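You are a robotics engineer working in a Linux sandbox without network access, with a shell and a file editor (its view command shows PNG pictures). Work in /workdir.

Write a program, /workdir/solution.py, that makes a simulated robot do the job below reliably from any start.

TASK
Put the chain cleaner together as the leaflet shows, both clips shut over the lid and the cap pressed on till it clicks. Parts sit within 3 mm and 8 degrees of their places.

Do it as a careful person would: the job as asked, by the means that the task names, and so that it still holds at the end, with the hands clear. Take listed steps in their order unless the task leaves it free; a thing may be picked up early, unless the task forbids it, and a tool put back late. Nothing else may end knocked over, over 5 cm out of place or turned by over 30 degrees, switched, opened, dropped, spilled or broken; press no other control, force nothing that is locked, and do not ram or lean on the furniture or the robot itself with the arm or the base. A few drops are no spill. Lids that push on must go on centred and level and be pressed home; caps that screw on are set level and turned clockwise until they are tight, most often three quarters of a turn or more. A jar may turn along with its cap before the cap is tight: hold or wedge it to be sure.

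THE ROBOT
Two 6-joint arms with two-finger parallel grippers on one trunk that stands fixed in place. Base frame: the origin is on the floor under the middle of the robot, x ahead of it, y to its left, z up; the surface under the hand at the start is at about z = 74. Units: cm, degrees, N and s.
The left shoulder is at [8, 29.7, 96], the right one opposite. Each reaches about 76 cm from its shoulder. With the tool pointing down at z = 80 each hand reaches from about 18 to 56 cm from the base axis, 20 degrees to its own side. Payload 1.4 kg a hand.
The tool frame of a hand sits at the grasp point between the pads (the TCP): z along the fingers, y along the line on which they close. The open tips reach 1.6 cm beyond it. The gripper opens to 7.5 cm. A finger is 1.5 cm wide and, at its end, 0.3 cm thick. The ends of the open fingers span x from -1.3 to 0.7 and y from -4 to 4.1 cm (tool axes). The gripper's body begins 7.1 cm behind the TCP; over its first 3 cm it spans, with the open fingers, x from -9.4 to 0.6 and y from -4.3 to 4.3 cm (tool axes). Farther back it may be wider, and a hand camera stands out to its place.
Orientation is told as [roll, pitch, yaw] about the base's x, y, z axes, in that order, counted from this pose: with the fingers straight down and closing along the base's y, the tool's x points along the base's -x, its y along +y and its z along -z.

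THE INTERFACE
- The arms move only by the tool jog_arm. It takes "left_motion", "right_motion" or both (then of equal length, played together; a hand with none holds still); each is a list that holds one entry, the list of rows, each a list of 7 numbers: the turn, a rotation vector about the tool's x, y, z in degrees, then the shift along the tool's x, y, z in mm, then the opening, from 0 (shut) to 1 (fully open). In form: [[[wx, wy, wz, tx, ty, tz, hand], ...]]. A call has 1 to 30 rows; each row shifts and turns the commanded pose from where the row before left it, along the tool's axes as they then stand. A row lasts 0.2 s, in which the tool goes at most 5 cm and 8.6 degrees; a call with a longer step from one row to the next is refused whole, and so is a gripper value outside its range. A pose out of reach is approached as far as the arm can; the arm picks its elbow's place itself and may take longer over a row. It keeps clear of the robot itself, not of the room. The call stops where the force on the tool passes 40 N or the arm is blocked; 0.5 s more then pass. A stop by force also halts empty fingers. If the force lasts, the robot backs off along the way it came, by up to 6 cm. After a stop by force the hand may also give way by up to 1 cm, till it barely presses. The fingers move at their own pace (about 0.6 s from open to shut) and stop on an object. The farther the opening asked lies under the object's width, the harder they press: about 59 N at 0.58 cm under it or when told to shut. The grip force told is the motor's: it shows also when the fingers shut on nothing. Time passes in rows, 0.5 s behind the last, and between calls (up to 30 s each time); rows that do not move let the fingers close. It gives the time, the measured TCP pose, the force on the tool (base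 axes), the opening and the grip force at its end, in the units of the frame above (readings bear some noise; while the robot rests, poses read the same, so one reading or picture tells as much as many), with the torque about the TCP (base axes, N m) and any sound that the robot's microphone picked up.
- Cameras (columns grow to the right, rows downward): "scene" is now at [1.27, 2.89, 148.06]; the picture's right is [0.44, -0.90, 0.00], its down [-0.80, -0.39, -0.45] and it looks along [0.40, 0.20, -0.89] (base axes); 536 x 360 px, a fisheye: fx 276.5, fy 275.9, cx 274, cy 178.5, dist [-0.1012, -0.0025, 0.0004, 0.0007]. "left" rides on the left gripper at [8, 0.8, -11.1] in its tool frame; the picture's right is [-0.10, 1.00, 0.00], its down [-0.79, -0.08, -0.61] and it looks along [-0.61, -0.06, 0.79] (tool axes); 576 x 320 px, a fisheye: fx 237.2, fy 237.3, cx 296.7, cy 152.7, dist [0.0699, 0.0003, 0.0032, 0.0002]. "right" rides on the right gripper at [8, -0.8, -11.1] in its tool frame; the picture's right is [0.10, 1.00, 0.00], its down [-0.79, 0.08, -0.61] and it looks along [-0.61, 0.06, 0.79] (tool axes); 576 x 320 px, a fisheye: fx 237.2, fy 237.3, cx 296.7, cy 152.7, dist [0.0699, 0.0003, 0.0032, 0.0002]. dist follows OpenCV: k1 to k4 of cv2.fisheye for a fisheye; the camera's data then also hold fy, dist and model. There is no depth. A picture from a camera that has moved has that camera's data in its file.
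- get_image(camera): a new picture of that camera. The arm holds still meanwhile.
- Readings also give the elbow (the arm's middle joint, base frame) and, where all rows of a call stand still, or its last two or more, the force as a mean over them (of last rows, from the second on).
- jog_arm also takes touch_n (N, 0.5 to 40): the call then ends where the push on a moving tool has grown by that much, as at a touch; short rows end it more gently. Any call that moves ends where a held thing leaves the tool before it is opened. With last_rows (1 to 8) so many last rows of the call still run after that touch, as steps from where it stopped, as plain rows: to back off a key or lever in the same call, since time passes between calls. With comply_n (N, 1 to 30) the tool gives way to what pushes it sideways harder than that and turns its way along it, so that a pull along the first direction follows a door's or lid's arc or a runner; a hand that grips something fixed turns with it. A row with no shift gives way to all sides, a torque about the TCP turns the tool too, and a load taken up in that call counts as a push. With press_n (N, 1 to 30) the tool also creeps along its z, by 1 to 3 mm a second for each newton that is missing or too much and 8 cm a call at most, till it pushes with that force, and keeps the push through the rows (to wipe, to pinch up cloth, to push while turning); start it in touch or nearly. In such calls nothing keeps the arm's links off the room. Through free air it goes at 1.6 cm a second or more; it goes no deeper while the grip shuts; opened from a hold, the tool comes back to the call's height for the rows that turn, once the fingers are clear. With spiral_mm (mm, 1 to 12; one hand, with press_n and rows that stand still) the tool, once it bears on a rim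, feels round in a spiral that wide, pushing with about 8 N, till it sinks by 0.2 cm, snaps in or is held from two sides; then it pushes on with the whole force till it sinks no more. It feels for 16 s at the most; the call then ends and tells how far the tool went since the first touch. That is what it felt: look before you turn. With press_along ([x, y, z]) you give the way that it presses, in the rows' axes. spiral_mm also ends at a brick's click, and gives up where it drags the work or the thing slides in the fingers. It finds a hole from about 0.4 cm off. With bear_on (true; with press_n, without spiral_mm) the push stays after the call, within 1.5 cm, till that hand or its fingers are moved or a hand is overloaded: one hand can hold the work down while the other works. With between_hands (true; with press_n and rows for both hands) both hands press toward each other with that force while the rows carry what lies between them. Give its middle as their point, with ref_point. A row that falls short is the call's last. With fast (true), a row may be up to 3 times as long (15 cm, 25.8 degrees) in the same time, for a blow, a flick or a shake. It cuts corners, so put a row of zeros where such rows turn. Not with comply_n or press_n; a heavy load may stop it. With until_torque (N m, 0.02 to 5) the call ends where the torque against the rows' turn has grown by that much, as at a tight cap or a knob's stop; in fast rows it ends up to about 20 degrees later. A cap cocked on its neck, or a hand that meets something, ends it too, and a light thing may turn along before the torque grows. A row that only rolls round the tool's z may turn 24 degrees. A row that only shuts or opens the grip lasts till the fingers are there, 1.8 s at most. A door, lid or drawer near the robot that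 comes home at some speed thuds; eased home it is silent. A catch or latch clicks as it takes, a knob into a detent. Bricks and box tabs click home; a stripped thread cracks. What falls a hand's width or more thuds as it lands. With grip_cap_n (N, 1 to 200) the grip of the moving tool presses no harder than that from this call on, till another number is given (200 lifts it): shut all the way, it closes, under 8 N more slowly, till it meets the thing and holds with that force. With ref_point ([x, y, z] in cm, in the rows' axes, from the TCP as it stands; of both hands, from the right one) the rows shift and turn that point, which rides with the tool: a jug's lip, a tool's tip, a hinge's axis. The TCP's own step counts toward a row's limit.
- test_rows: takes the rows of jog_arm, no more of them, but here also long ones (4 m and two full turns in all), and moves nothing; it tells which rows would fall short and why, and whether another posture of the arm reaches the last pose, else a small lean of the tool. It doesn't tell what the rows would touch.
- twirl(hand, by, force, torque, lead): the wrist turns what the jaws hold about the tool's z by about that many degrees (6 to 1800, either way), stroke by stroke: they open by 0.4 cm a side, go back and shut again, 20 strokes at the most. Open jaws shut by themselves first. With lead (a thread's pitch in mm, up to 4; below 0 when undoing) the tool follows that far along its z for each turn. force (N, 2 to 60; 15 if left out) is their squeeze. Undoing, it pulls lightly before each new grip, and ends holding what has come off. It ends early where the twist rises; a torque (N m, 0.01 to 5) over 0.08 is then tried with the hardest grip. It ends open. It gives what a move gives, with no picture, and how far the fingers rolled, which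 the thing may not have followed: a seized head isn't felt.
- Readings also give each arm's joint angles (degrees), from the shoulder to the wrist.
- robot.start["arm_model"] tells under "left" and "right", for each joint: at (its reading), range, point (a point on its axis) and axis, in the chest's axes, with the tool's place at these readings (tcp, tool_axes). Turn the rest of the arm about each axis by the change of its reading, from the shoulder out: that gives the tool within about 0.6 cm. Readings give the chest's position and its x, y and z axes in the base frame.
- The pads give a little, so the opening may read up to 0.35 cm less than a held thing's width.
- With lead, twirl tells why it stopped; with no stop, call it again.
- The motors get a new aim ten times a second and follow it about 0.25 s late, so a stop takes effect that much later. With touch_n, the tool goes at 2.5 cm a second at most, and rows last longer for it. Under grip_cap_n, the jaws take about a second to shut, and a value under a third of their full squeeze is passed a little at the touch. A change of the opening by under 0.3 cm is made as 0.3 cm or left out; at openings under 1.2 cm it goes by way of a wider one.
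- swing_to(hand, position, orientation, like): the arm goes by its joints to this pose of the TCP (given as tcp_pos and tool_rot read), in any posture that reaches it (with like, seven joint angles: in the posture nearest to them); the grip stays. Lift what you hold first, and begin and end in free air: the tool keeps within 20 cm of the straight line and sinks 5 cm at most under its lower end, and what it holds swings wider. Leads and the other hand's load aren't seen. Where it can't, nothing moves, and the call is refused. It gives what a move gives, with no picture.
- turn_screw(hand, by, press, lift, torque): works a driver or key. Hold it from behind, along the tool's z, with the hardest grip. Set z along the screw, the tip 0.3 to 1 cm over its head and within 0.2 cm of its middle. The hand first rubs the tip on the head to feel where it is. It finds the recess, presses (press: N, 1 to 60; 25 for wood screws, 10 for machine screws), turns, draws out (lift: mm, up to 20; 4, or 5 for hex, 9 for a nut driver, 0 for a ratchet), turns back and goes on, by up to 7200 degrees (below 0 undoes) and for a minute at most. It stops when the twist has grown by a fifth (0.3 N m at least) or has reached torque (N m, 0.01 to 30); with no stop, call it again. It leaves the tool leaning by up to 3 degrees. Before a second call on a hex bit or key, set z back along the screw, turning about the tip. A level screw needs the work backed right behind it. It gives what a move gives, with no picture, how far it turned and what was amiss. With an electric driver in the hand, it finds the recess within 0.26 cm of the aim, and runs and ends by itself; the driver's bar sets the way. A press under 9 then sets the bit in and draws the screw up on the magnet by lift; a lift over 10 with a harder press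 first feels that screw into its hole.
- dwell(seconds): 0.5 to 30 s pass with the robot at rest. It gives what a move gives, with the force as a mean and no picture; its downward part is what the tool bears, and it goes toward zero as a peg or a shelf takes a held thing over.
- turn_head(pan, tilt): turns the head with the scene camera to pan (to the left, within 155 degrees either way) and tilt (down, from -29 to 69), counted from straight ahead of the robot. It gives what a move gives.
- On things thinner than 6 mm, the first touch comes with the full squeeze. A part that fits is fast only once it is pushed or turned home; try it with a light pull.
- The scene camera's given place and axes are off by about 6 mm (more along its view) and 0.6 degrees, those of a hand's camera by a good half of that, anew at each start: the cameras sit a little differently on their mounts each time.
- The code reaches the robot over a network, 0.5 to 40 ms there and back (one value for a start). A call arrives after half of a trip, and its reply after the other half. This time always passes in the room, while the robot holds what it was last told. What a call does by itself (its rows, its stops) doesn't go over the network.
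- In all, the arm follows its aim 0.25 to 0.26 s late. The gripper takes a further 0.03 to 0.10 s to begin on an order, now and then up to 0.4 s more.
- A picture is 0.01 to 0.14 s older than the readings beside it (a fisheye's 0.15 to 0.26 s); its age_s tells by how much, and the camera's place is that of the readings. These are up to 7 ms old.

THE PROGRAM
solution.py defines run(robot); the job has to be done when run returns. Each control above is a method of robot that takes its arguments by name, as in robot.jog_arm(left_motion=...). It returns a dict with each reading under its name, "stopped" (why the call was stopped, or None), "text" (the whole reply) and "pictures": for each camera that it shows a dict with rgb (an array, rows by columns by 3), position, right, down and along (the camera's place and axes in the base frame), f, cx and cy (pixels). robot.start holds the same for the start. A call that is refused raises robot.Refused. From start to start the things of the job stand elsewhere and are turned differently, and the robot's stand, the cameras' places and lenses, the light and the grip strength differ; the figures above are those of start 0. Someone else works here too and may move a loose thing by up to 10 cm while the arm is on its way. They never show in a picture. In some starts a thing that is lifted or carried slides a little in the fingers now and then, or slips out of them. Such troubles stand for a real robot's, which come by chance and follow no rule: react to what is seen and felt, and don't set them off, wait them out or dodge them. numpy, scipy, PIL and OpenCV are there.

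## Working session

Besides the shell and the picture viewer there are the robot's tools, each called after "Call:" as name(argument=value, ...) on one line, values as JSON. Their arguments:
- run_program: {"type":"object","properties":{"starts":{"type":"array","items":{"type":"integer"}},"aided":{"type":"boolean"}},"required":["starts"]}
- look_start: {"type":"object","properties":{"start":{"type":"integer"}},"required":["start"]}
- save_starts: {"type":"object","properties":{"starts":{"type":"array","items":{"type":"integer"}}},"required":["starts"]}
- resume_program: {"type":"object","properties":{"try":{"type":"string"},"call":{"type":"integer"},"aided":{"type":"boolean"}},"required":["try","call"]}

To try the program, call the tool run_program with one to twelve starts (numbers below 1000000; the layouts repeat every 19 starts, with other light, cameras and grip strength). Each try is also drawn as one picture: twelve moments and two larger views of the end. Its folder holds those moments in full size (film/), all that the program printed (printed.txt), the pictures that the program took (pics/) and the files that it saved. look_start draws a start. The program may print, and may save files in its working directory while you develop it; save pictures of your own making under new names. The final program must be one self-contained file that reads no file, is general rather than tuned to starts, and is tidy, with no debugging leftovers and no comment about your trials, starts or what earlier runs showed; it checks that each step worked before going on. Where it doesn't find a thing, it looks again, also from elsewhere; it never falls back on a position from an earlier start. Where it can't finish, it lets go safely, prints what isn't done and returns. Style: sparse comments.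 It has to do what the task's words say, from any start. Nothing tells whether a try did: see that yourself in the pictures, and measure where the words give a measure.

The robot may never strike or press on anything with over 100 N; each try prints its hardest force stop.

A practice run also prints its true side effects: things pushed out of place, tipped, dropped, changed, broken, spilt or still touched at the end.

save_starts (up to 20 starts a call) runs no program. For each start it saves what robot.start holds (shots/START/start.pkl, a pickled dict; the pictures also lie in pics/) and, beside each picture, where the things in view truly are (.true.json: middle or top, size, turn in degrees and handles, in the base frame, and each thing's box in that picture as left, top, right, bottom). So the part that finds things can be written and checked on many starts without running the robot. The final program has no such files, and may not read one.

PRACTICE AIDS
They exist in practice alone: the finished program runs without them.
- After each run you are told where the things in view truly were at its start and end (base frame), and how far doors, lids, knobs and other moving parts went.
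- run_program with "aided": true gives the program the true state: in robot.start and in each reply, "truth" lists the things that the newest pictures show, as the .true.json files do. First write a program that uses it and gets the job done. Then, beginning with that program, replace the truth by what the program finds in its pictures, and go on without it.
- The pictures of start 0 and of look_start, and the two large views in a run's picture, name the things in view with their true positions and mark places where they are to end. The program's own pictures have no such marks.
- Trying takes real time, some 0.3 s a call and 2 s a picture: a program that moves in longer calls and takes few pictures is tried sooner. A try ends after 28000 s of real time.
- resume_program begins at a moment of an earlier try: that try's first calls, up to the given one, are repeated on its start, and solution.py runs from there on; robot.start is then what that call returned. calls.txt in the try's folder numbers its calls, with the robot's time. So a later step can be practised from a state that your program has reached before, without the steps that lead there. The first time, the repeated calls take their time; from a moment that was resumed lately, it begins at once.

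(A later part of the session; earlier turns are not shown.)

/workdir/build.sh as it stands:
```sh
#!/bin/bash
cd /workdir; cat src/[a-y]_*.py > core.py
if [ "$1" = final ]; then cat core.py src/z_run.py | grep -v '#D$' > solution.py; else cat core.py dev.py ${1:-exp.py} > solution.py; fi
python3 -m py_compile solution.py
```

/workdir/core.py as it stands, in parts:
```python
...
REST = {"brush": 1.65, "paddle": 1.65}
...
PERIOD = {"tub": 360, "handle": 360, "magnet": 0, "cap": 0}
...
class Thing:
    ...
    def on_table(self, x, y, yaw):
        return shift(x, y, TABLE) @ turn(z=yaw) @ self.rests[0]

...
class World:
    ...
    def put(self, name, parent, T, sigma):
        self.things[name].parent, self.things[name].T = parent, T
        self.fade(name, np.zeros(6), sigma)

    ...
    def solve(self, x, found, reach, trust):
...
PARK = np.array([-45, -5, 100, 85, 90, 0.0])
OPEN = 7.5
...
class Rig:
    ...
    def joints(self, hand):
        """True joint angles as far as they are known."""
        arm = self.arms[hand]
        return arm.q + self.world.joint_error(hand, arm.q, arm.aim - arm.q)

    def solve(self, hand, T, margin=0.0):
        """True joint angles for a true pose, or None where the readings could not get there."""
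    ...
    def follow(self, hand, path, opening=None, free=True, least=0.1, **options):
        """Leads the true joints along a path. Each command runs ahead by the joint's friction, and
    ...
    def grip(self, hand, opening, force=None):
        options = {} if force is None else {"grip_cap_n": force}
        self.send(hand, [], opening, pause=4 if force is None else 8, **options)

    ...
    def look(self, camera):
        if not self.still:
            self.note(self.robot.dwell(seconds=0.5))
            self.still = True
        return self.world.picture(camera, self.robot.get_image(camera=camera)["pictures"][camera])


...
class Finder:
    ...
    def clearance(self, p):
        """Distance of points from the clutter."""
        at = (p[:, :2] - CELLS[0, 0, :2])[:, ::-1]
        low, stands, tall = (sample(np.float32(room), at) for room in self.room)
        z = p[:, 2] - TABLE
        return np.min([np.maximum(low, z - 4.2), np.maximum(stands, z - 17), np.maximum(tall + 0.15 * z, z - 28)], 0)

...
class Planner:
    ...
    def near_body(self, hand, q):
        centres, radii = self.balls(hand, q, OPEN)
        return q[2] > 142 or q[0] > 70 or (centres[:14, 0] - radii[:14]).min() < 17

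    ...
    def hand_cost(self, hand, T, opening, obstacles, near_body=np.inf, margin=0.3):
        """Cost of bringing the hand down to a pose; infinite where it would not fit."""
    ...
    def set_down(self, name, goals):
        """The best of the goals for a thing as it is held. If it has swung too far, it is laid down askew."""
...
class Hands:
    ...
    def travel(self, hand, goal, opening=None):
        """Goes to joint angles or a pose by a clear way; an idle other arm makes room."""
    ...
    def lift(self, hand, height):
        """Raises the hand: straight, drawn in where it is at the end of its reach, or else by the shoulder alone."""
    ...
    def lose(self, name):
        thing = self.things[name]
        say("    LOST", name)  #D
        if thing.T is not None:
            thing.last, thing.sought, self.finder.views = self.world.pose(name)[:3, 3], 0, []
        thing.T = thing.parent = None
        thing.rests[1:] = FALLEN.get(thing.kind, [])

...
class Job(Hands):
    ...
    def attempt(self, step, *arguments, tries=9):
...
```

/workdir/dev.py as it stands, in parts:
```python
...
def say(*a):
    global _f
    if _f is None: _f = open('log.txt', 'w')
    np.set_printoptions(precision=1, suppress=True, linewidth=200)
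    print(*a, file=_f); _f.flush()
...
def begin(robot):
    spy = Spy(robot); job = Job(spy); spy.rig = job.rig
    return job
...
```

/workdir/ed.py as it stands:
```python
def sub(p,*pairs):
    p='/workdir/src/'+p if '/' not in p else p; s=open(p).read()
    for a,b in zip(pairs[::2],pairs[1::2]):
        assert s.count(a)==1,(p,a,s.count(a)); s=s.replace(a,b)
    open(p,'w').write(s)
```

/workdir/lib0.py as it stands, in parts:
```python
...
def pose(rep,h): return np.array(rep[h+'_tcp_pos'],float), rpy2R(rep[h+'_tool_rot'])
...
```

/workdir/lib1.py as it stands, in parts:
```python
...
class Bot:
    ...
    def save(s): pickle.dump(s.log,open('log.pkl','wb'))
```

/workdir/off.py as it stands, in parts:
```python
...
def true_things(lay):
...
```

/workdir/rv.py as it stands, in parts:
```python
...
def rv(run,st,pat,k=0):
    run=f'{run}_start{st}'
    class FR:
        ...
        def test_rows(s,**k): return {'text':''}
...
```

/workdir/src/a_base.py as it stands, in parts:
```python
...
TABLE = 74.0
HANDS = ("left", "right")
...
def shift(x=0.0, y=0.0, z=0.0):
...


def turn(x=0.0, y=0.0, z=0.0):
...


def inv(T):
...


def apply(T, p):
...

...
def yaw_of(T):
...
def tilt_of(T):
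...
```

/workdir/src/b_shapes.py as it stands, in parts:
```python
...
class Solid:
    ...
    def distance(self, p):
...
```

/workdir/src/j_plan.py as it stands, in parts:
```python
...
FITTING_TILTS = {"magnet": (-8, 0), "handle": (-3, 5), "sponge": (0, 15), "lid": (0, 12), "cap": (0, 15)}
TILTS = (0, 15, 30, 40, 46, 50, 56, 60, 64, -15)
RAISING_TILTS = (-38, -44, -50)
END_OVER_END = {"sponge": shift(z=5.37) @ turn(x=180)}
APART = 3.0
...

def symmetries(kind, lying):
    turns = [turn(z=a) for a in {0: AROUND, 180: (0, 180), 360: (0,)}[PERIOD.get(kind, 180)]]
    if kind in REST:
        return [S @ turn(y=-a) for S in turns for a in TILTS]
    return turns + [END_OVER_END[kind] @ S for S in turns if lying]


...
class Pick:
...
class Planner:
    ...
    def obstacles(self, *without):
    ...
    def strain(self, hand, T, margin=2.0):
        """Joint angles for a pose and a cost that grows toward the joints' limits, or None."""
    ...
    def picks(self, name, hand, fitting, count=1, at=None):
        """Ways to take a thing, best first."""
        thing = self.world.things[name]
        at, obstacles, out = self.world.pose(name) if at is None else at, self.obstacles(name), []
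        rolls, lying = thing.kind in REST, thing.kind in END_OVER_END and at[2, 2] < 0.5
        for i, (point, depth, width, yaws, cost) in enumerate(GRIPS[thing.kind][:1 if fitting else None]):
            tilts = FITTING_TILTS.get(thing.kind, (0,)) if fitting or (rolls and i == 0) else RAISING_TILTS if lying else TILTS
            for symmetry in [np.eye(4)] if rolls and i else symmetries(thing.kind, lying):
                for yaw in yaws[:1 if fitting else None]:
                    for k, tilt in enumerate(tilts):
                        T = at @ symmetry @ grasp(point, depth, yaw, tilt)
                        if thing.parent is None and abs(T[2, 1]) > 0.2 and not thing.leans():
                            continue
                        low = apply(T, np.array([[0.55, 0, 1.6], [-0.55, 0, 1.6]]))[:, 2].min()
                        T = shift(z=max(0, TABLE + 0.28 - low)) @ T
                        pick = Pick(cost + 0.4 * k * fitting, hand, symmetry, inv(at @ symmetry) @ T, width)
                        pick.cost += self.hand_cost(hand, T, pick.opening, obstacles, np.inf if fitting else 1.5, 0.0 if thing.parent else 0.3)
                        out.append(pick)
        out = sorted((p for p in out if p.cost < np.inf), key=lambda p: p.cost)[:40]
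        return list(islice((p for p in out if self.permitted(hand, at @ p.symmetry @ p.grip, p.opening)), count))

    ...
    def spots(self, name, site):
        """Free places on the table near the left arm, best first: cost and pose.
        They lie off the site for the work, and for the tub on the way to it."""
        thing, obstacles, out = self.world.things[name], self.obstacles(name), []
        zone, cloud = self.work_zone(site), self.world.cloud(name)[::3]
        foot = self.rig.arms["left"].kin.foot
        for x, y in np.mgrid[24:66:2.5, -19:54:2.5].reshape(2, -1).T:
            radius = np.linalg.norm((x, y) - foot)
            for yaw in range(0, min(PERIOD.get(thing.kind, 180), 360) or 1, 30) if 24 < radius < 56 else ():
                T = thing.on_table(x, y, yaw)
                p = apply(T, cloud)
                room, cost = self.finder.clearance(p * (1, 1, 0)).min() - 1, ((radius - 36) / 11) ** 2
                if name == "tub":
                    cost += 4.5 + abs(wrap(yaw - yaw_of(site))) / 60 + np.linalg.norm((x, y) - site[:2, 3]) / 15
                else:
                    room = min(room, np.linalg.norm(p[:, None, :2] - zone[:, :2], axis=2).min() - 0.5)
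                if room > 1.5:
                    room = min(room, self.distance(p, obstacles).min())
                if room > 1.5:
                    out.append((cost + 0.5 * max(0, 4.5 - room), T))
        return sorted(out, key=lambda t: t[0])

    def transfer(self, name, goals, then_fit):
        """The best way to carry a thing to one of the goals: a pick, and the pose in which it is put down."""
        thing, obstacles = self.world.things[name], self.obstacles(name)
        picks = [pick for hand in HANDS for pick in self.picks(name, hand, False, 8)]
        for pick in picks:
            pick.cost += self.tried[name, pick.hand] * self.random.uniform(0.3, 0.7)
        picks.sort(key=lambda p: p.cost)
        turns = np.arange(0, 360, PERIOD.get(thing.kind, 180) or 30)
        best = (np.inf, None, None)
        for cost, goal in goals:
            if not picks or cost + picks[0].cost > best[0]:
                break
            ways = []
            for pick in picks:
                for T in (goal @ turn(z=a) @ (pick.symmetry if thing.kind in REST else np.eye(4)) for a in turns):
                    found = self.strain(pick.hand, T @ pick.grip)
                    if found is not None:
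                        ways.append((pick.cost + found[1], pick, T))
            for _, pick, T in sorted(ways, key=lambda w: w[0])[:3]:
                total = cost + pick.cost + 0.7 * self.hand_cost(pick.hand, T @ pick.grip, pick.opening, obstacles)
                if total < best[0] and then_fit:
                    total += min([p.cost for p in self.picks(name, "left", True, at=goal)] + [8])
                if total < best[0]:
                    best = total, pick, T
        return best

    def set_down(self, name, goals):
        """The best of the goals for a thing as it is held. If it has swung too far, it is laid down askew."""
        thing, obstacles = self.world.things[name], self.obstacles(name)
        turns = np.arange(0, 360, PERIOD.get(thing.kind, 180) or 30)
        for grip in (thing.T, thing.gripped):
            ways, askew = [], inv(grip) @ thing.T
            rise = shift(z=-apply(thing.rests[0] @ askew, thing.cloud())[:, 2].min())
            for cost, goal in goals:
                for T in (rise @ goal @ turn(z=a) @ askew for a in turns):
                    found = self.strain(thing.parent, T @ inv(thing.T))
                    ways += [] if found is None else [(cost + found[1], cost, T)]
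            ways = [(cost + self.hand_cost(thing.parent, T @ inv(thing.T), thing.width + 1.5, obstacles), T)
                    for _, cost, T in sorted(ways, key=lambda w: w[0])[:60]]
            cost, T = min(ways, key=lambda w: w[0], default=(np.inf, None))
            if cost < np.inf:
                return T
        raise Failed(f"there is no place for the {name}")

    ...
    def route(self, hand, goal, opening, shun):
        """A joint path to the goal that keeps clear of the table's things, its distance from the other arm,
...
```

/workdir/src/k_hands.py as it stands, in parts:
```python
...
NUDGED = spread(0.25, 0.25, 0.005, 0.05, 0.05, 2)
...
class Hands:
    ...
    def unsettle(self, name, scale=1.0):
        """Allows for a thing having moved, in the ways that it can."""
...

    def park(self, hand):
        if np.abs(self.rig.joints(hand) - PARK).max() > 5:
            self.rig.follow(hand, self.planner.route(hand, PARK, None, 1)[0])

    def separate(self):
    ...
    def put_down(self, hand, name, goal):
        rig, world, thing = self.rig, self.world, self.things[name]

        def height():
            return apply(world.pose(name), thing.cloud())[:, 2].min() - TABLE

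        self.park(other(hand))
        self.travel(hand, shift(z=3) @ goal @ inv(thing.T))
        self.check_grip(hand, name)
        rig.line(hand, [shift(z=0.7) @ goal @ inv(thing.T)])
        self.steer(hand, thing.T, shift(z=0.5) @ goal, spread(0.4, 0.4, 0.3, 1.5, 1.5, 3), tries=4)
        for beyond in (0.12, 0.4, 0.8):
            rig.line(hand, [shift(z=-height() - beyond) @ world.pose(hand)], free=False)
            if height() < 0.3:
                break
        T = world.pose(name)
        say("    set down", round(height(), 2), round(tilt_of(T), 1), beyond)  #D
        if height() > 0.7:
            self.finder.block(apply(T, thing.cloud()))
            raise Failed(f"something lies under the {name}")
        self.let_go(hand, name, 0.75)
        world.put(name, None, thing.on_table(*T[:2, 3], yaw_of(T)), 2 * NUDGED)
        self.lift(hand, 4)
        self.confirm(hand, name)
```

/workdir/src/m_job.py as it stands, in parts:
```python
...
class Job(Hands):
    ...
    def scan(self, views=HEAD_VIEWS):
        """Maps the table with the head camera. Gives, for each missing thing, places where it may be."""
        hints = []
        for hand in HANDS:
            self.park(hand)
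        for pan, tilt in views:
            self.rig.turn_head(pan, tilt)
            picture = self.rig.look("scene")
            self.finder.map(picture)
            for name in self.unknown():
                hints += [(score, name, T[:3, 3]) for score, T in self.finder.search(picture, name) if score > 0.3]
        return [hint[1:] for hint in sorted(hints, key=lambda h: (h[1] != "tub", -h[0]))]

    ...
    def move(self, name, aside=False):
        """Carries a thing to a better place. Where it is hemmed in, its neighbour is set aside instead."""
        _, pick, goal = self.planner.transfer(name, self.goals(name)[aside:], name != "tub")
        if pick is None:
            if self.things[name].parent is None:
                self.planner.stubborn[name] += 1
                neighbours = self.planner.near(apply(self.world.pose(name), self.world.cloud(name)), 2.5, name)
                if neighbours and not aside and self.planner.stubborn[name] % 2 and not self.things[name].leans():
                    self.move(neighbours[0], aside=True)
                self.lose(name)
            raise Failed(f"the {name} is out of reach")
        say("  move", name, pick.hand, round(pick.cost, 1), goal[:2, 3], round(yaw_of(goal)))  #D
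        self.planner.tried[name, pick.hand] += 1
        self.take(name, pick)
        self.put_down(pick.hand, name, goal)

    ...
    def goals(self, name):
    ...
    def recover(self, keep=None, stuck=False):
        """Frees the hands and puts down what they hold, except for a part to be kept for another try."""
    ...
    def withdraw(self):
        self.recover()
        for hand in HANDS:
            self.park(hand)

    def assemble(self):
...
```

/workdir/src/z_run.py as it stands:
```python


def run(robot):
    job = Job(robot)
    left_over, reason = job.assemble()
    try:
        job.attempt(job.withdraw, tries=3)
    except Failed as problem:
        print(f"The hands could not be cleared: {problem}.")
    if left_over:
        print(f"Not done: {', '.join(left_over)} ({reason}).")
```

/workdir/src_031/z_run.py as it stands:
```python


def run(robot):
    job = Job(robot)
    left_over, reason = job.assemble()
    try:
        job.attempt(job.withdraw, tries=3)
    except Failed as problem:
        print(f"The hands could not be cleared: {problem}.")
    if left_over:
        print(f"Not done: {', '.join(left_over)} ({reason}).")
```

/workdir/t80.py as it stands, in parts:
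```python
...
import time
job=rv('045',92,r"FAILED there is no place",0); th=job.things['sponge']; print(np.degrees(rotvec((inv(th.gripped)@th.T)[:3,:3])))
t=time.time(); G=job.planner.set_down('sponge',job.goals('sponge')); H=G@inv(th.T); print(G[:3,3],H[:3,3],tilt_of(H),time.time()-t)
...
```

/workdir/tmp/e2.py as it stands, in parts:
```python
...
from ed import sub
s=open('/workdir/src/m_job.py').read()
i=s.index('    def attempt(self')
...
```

```bash
cd /workdir && export OMP_NUM_THREADS=1 OPENBLAS_NUM_THREADS=1 && cp -r src src_054 && cat src/a_base.py | sed -n 1,100p && cat > e1.py <<'E'
from ed import sub
sub('src/j_plan.py',
'''RAISING_TILTS = (-38, -44, -50)
''','''RAISING_TILTS, FLAT_TILTS = (-38, -44, -50), (-75, -90)  # a fallen sponge is stood up, or else carried as it lies
''',
'''def symmetries(kind, lying):''','''def lies(kind, T):
    return kind in END_OVER_END and T[2, 2] < 0.5


def symmetries(kind, lying):''',
'''thing.kind in REST, thing.kind in END_OVER_END and at[2, 2] < 0.5
''','''thing.kind in REST, lies(thing.kind, at)
''',
'''            tilts = FITTING_TILTS.get(thing.kind, (0,)) if fitting or (rolls and i == 0) else RAISING_TILTS if lying else TILTS
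''','''            tilts = RAISING_TILTS + FLAT_TILTS if lying else TILTS
            if fitting or (rolls and i == 0):
                tilts = FITTING_TILTS.get(thing.kind, (0,))
''',
'''Pick(cost + 0.4 * k * fitting, hand,''','''Pick(cost + 0.4 * k * fitting + 8 * (tilt in FLAT_TILTS), hand,''',
'''        return sorted(out, key=lambda t: t[0])

    def transfer''','''        out += [(cost + 6, T @ rest) for cost, T in out[::5] for rest in thing.rests if lies(thing.kind, rest)]
        return sorted(out, key=lambda t: t[0])

    def transfer''',
'''self.picks(name, "left", True, at=goal)]''','''self.picks(name, "left", not lies(thing.kind, goal), at=goal)]''',
'''            rise = shift(z=-apply(thing.rests[0] @ askew, thing.cloud())[:, 2].min())
            for cost, goal in goals:
                for T in (rise @ goal @ turn(z=a) @ askew for a in turns):
                    found = self.strain(thing.parent, T @ inv(thing.T))
                    ways += [] if found is None else [(cost + found[1], cost, T)]
''','''            for cost, goal in goals:
                for T in (goal @ turn(z=a) @ askew for a in turns):
                    T = shift(z=TABLE - apply(T, cloud)[:, 2].min()) @ T
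                    found = self.strain(thing.parent, T @ inv(thing.T))
                    if found is not None and tilt_of(T @ inv(thing.T)) < 70:
                        ways.append((cost + found[1], cost, T))
''',
'''        thing, obstacles = self.world.things[name], self.obstacles(name)
        turns = np.arange(0, 360, PERIOD.get(thing.kind, 180) or 30)
        for grip in''','''        thing, obstacles = self.world.things[name], self.obstacles(name)
        turns, cloud = np.arange(0, 360, PERIOD.get(thing.kind, 180) or 30), thing.cloud()
        for grip in''')
sub('src/k_hands.py',
'''        world.put(name, None, thing.on_table(*T[:2, 3], yaw_of(T)), 2 * NUDGED)
''','''        rest = shift(*(T - goal)[:2, 3]) @ goal if lies(thing.kind, goal) else thing.on_table(*T[:2, 3], yaw_of(T))
        world.put(name, None, rest, np.zeros(6))
        self.unsettle(name, 2)
''',
'''    def park(self, hand):
        if np.abs(self.rig.joints(hand) - PARK).max() > 5:
            self.rig.follow(hand, self.planner.route(hand, PARK, None, 1)[0])
''','''    def park(self, *hands):
        for hand in hands:
            if np.abs(self.rig.joints(hand) - PARK).max() > 5:
                self.rig.follow(hand, self.planner.route(hand, PARK, None, 1)[0])
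''')
sub('src/m_job.py',
'''        for hand in HANDS:
            self.park(hand)
        for pan''','''        self.park(*HANDS)
        for pan''',
'''        self.recover()
        for hand in HANDS:
            self.park(hand)
''','''        self.recover()
        self.park(*HANDS)
''')
E
python3 e1.py; ./build.sh
```

```text
"""Assembles the chain cleaner.

Models of the parts are fitted to edges in the pictures. One Kalman filter holds the
places of the parts together with the errors of the arms and cameras. The left hand
does the work; the right one watches from the side and fetches what lies on its side.
Lengths are in cm, angles in degrees unless a name says otherwise.
"""
from collections import Counter
from contextlib import suppress
from itertools import islice

import cv2
import numpy as np
from scipy import ndimage, special
from scipy.spatial import ConvexHull
from scipy.spatial.transform import Rotation

TABLE = 74.0
HANDS = ("left", "right")
DOWN = np.diag([-1.0, 1.0, -1.0])


class Failed(Exception):
    """A step did not work."""


class Moved(Failed):
    """A thing is no longer where it was."""


def unit(v):
    return v / (np.linalg.norm(v, axis=-1, keepdims=True) + 1e-12)


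def rot(rotvec):
    return cv2.Rodrigues(np.asarray(rotvec, float))[0]


def rotvec(R):
    return Rotation.from_matrix(R).as_rotvec()


def pose(R=None, p=(0, 0, 0)):
    T = np.eye(4)
    if R is not None:
        T[:3, :3] = R
    T[:3, 3] = p
    return T


def shift(x=0.0, y=0.0, z=0.0):
    return pose(None, (x, y, z))


def turn(x=0.0, y=0.0, z=0.0):
    return pose(rot(np.radians([x, y, z])))


def inv(T):
    return pose(T[:3, :3].T, -T[:3, :3].T @ T[:3, 3])


def apply(T, p):
    return p @ T[:3, :3].T + T[:3, 3]


def twist(v):
    return pose(rot(v[3:]), v[:3])


def adjoint(T):
    R, (x, y, z) = T[:3, :3], T[:3, 3]
    A = np.zeros((6, 6))
    A[:3, :3] = A[3:, 3:] = R
    A[:3, 3:] = np.array([[0, -z, y], [z, 0, -x], [-y, x, 0]]) @ R
    return A


def yaw_of(T):
    return np.degrees(np.arctan2(-T[0, 1], T[1, 1]))


def tilt_of(T):
    return np.degrees(np.arccos(min(1.0, abs(T[2, 2]))))


def wrap(angle, period=360.0):
    return (angle + period / 2) % period - period / 2


def sigmoid(x):
    return 1 / (1 + np.exp(-np.clip(x, -30, 30)))


def sample(image, uv):
    uv = np.asarray(uv, np.float32)
    flat = uv.reshape(-1, 2)
    flat = np.pad(flat, ((0, 256 - len(flat) % 256), (0, 0))).reshape(-1, 256, 2)
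    out = cv2.remap(image, flat, None, cv2.INTER_LINEAR, borderMode=cv2.BORDER_REPLICATE)
    return out.reshape(-1, *image.shape[2:])[:uv.size // 2].reshape(uv.shape[:-1] + image.shape[2:])
```

```bash
cd /workdir && export OMP_NUM_THREADS=1 OPENBLAS_NUM_THREADS=1 && cat > e1.py <<'E'
from ed import sub
sub('src/m_job.py',
'''        _, pick, goal = self.planner.transfer(name, self.goals(name)[aside:], name != "tub")
''','''        self.park(*HANDS)
        _, pick, goal = self.planner.transfer(name, self.goals(name)[aside:], name != "tub")
''')
E
python3 e1.py; ./build.sh; cat > t98.py <<'E'
from rv import *
job=rv('054',146,222); pl=job.planner; w=job.world
def permitted(hand,T,opening):
    ends = [pl.rig.solve(hand, offset @ T, -2) for offset in (shift(z=4), shift(-0.8, 0, -0.3))]
    return all(q is not None and not pl.near_body(hand,q) for q in ends)
pl.permitted=permitted
print(w.pose('sponge'))
for k in range(2):
    t=time.time(); goals=job.goals('sponge'); c,pick,goal=pl.transfer('sponge',goals,True)
    print(len(goals),round(time.time()-t,1),c,pick and (pick.hand,pick.cost,pick.width, tilt_of(w.pose('sponge')@pick.symmetry@pick.grip), tilt_of(goal@pick.grip))); print(goal)
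    w.things['sponge'].T=goal
    if k==0:
        th=w.things['sponge']; th.parent=pick.hand; th.T=th.gripped=inv(pick.grip); th.width=pick.width
        t=time.time(); print('set_down',pl.set_down('sponge',job.goals('sponge')),time.time()-t); th.parent=None; th.T=goal
E
python3 t98.py; cat exp_sp.py
```

```text
[[-0.     0.147  0.989 31.004]
 [ 0.     0.989 -0.147 -6.609]
 [-1.     0.    -0.    74.939]
 [ 0.     0.     0.     1.   ]]
1420 5.7 15.389721586241214 ('left', np.float64(8.13659655931046), 3.6, np.float64(0.017612585930916278), np.float64(0.0))
[[-0.     0.5   -0.866 46.33 ]
 [-0.     0.866  0.5   34.655]
 [ 1.     0.     0.    74.94 ]
 [ 0.     0.     0.     1.   ]]
set_down [[-0.     0.5   -0.866 43.83 ]
 [-0.     0.866  0.5   39.655]
 [ 1.     0.     0.    74.94 ]
 [ 0.     0.     0.     1.   ]] 1.0992484092712402
1420 4.8 2.608499130157153 ('left', np.float64(1.1672619368631292), 3.6, np.float64(40.00000000000001), np.float64(50.0))
[[-0.5   -0.866  0.    34.   ]
 [ 0.866 -0.5    0.    51.   ]
 [ 0.     0.     1.    74.   ]
 [ 0.     0.     0.     1.   ]]
def run(robot):
    job=revive(robot,'017_start0',114); rig,world=job.rig,job.world; name='magnet'; thing=job.things[name]; place,entry,aim=SEATS[name]; arm=rig.arms['left']
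    seat=lambda up=0.: world.pose('tub')@shift(z=up)@place
    tool=lambda up: seat(up)@inv(thing.T)
    def look():
        job.check_grip('left',name,'tub'); job.see('right',name,'tub')
    off=lambda: 10*(inv(seat(entry))@world.pose(name))[:3,3]
    try:
        rig.grip('left',0,50)
        job.travel('left',tool(entry+3)); job.unsettle(name,.3); job.check_grip('left',name,'tub')
        job.watch(seat(entry)[:3,3],[tool(entry),tool(0),tool(entry+3)])
        for dx,dy,over in ((0,0,.35),(.15,0,.35),(0,-.15,.35),(-.15,-.1,.35),(.15,-.15,.35),(0,0,.35),(-.1,.1,.35),(.1,.1,.5)):
            say('TRIAL',dx,dy,over); look(); rig.line('left',[tool(entry+.6)]); look()
            down = arm.kin.jacobian(rig.joints("left"), seat(entry)[:3,3])[:3, 1]
            n=job.steer('left',thing.T,shift(*down*.3/down[2])@seat(entry)@shift(dx,dy),aim*1.5,arc=True,tries=8); say('   steps',n,off())
            q0=rig.joints('left'); q0[1]+=(off()[2]/10+over)/-down[2]; rig.follow('left',[q0],free=False); say('   down',off(),rig.reply['left_ft_force'])
            J=arm.kin.jacobian(q0,world.pose(name)[:3,3]); lever=np.linalg.norm(J[:2],axis=0); centre=rig.joints('left')
            for a,b in ((.25,0),(-.25,0),(.25,.1),(-.25,.2),(.25,.2),(-.25,.1),(.25,0),(-.25,-.1),(.25,-.2),(-.25,-.2)):
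                if off()[2]<-1.7: break
                q=rig.joints('left'); q[1]=q0[1]; g=q.copy(); g[0]=centre[0]+a/lever[0]; g[3]=centre[3]+b/lever[3]
                rig.follow('left',list(np.linspace(q,g,8)),free=False,least=.02); say('   sweep',a,b,off(),rig.joints('left')-centre,rig.reply['left_ft_force'])
            job.unsettle('tub'); look(); say('   after',off())
            rig.line('left',[shift(z=1.0)@world.pose('left')],free=False); job.unsettle('tub')
    except Exception: say(_tb.format_exc())
    save()
```

```bash
cd /workdir && cat exp_drop.py; grep -h "held thing left" runs/0[45]*/log.txt -A4 | grep "LOST" | sort | uniq -c; ls -d runs/04[0-9]_* runs/05* | wc -l
```

```text
def run(robot):
    job=begin(robot); t0=_time.process_time(); w0=_time.time()
    rng=np.random.default_rng(int(abs(robot.start['left_tcp_pos'][0]*1000)))
    tr=lambda: true_things(job.rig.robot.truth)
    try:
        job.attempt(job.prepare, tries=3)
        for n in ("sponge",): job.attempt(job.fit, n); job.done.append(n)
        job.done.append("handle")
        for k in range(6):
            job.attempt(job.fetch, "lid", tries=2); say("FETCHED",tr().get("lid"))
            if k==5: break
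            job.need("tub"); tub=job.world.pose("tub"); lid=job.things["lid"]; P=job.planner
            while True:
                T=tub@shift(rng.uniform(-3,9),rng.uniform(-6,6))@turn(z=rng.uniform(-40,40))
                h=next(h for h in np.arange(0.5,9,.5) if P.distance(apply(shift(z=h)@T,lid.cloud()),P.obstacles("left")).min()>1.0)
                T=shift(z=h+1)@T
                if h>3 and job.rig.solve("left",T@inv(lid.T),3) is not None: break
            job.travel("left",T@inv(lid.T)); job.rig.grip("left",OPEN); job.lose("lid"); job.lift("left",3); job.rig.look("left")
            say("DROPPED",k,job.rig.robot.n,lid.last,tr().get("lid"))
        say("ALL DONE")
    except Exception: say(_tb.format_exc())
    say('cpu',round(_time.process_time()-t0),'wall',round(_time.time()-w0),'calls',job.rig.robot.n)
    save()
      9     LOST lid
      1     LOST sponge
      5     LOST tub
141
```

```bash
cd /workdir && for f in runs/03[5-9]_*/log.txt runs/04[0-69]_*/log.txt runs/05[2-4]_*/log.txt; do awk -v f=$f '/took /{t=$2} /FAILED.*(held thing left|has slipped)/{print t}' $f; done | sort | uniq -c; ls -d runs/03[5-9]_* runs/04[0-69]_* runs/05[2-4]_* | wc -l; cat src/c_models.py
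```

```text
     12 lid
      2 magnet
      3 sponge
      5 tub
164


# The tub's x points to the sponge's end; the cup and the handle's slot are on its -y wall.
RIM = 4.8
NOTCHES = (-5.0, -1.1, 2.8)
CUP = (5.5, -3.27)
SLOT = -4.2
HINGE = (0.8, 2.7, 3.4)


def tub_model():
    pieces = [box(-7.5, 7.5, -2.2, 2.2, 0, 0.3), box(4.68, 5.02, -2.1, 2.1, 0, 3.6)] + tube(0.87, 1.16, 1.38, (*CUP, 0))
    xs = [-7.5] + [x + s * 0.37 for x in NOTCHES for s in (-1, 1)] + [7.5]
    for s in (-1, 1):
        pieces += [box(-7.5, 7.5, s * 1.9, s * 2.2, 0, 3.8), box(s * 7.2, s * 7.5, -2.2, 2.2, 0, 3.71),
                   box(SLOT + s * 0.95, SLOT + s * 1.25, -2.98, -2.1, 0, 2.52),
                   box(SLOT + s * 0.5, SLOT + s * 1.25, -2.98, -2.7, 0, 2.52)]
        pieces += [box(xs[i], xs[i + 1], s * 1.9, s * 2.2, 3.7, RIM) for i in (0, 2, 4, 6)]
        for k in (-1, 1):
            pieces += [box(s * 7.2, s * 7.5, k * 0.74, k * 2.2, 3.6, RIM),
                       box(HINGE[0] + s * 1.17, HINGE[0] + s * 1.44, k * 2.1, k * 2.82, 3.15, 3.6)]
    return [Solid("blue", pieces)]


def finger_model(side):
    def plate(*outline):
        return np.array([[x, side * y, z] for x, z in outline
                         for y in (np.interp(z, (-5.5, 1.6), (0.34, -0.03)), np.interp(z, (-5.5, -1, 1.6), (2.62, 0.79, 0.33)))])

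    pieces = [plate((0.55, 1.6), (-0.53, 1.6), (-3.09, -1), (0.575, -1)), plate((0.575, -1), (-3.09, -1), (-9.4, -5.5), (0.62, -5.5)),
              plate((-5, -2), (-9.6, -3.8), (-9.6, -5.5), (-5, -5.5)), box(-9.6, 0.6, side * 0.34, side * 2.62, -7, -5.5)]
    return [Solid("grey", pieces, keep=lambda p: (p[:, 2] > -5.2) & (p[:, 0] > -3.7))]


def drum(radius, half):
    return lathe([(radius, -half), (radius, half)], axis=1, n=24 if radius > 1 else 16)


def sponge_model(x=0.94, y=1.76):
    return [Solid("yellow", [box(-x, x, -y, y, 0.03, 5.34)])]


AXLE = [drum(0.44, 1.85), drum(0.29, 2.17)]
MODELS = {
    "tub": tub_model(),
    "tub hull": [Solid(None, [box(-7.8, 7.8, -2.5, 2.5, -0.2, RIM + 0.3)])],
    "clip": [Solid("orange", [box(-1.17, 1.17, -0.17, 0.12, -0.16, 2.26), box(-1.17, 1.17, -0.49, 0.6, 2.0, 2.26)],
                   keep=lambda p: np.abs(p[:, 0]) < 1.15)],
    "brush": [Solid("black", [drum(1.64, 0.88)]), Solid("pale", AXLE + [drum(0.75, 0.98)])],
    "paddle": [Solid("yellow", AXLE + [drum(1.64, 0.89)])],
    "blades": [Solid("yellow", AXLE + [drum(0.72, 0.95)] + [apply(turn(y=a), box(-1.66, 1.66, -0.9, 0.9, -0.11, 0.11))
                                                           for a in range(0, 180, 36)])],
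    "sponge": sponge_model(),
    "magnet": [Solid("steel", [lathe([(0.79, 2.05), (0.72, 2.19)])]), Solid("mirror", [lathe([(0.78, 0.02), (0.78, 2.05)])])],
    "cap": [Solid("orange", [lathe([(1.06, 0), (1.06, 1.15), (1.0, 1.26)])])],
    "handle": [Solid("gloss", [lathe([(0.79, -4.45), (1.11, -3.86), (1.0, 3.27), (0.76, 3.56)], (0, 0, 1.1), 1),
                               box(-0.43, 0.43, 3.3, 4.2, 0.13, 2.16), box(-0.85, 0.85, 4.13, 4.46, 0.13, 2.26)])],
    "lid": [Solid("clear", [box(-7.8, 7.8, s * 0.7, s * 2.48, 0, 1.08) for s in (-1, 1)] + [box(-7.5, 7.5, -2.19, 2.19, 0.9, 2.81)]),
            Solid("blue", [lathe([(0.65, 2.8), (0.65, 3.66)])])],
    "finger+": finger_model(1),
    "finger-": finger_model(-1),
    "palm": [Solid(None, [box(-9.6, 0.9, -4.5, 4.5, -9, -6), lathe([(3.2, -9), (3.2, -24)], (-4.4, 0, 0), n=10)])],
}
```

```bash
cd /workdir && for f in runs/0[2-5]*/log.txt; do awk -v f=$f '/took /{t=$2; n++} /FAILED.*(held thing left|has slipped)/{print f, t, n, substr($0,1,60)}' $f; done | grep -v "048_\|050_\|051_" | sed 's/runs.//; s/.log.txt//; s/FAILED the//' | cut -c1-80
```

```text
027_start3 handle 10    right arm stopped: stopped in row 1 (right hand
028_start4 lid 11    left arm stopped: stopped in row 9 (left hand):
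028_start5 sponge 8    left arm stopped: stopped in row 2 (left hand):
028_start5 lid 17    left arm stopped: stopped in row 1 (left hand):
028_start6 tub 2    left arm stopped: stopped in row 5 (left hand):
028_start6 tub 2    tub has slipped
028_start6 magnet 4    left arm stopped: stopped in row 1 (left hand):
028_start7 sponge 6    left arm stopped: stopped in row 1 (left hand):
028_start8 lid 17    left arm stopped: stopped in row 3 (left hand):
033_start5      left arm stopped: stopped in row 1 (left hand):
033_start5      left arm stopped: stopped in row 5 (left hand):
033_start5      left arm stopped: stopped in row 1 (left hand):
037_start37 lid 11    left arm stopped: stopped in row 15 (left hand)
038_start26 sponge 6    left arm stopped: stopped in row 2 (left hand):
039_start45 sponge 4    left arm stopped: stopped in row 1 (left hand):
039_start46 lid 11    left arm stopped: stopped in row 8 (left hand):
040_start48 tub 3    left arm stopped: stopped in row 5 (left hand):
040_start58 magnet 2    left arm stopped: stopped in row 5 (left hand):
041_start60 lid 10    right arm stopped: stopped in row 9 (right hand
041_start62 tub 2    left arm stopped: stopped in row 7 (left hand):
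042_start78 lid 13    left arm stopped: stopped in row 9 (left hand):
043_start82 lid 11    left arm stopped: stopped in row 7 (left hand):
043_start86 lid 13    left arm stopped: stopped in row 8 (left hand):
045_start96 magnet 2    left arm stopped: stopped in row 8 (left hand):
045_start96 lid 11    left arm stopped: stopped in row 9 (left hand):
046_start104 lid 12    left arm stopped: stopped in row 20 (left hand)
046_start104 lid 13    left arm stopped: stopped in row 6 (left hand):
049_start115 lid 11    left arm stopped: stopped in row 8 (left hand):
049_start118 lid 10    left arm stopped: stopped in row 7 (left hand):
049_start120 lid 10    right arm stopped: stopped in row 12 (right han
052_start127 tub 1    left arm stopped: stopped in row 15 (left hand)
053_start137 tub 3    left arm stopped: stopped in row 7 (left hand):
054_start146 sponge 4    right arm stopped: stopped in row 9 (right hand
054_start150 tub 2    left arm stopped: stopped in row 9 (left hand):
```

```bash
cd /workdir && cat > exp_ds.py <<'E'
def run(robot):
    job=begin(robot); t0=_time.process_time(); w0=_time.time()
    rng=np.random.default_rng(int(abs(robot.start['left_tcp_pos'][0]*1000)))
    tr=lambda: true_things(job.rig.robot.truth)
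    try:
        job.attempt(job.prepare, tries=3)
        job.attempt(job.set_up_tub, "sponge")
        for k in range(6):
            job.planner.tried.clear(); job.planner.stubborn.clear()
            job.attempt(job.fetch, "sponge", tries=6); say("FETCHED",tr().get("sponge"))
            if k==5: break
            th=job.things["sponge"]; P=job.planner
            while True:
                x,y=rng.uniform(26,50),rng.uniform(-14,36)
                T=shift(x,y,TABLE+2.5)@turn(z=rng.uniform(0,360))@turn(y=-50); c=apply(T,th.cloud())
                if P.distance(c-(0,0,2),P.obstacles("left")).min()>0.5 and job.finder.clearance(c*(1,1,0)).min()>1 and P.hand_cost("left",T@inv(th.T),OPEN,P.obstacles("left"))<9: break
            job.travel("left",T@inv(th.T)); job.rig.grip("left",OPEN); job.lose("sponge"); job.lift("left",3); job.rig.look("left")
            say("DROPPED",k,job.rig.robot.n,th.last,tr().get("sponge"))
        say("ALL DONE")
    except Exception: say(_tb.format_exc())
    say('cpu',round(_time.process_time()-t0),'wall',round(_time.time()-w0),'calls',job.rig.robot.n)
    save()
E
./build.sh exp_ds.py
```

```text
(no output)
```

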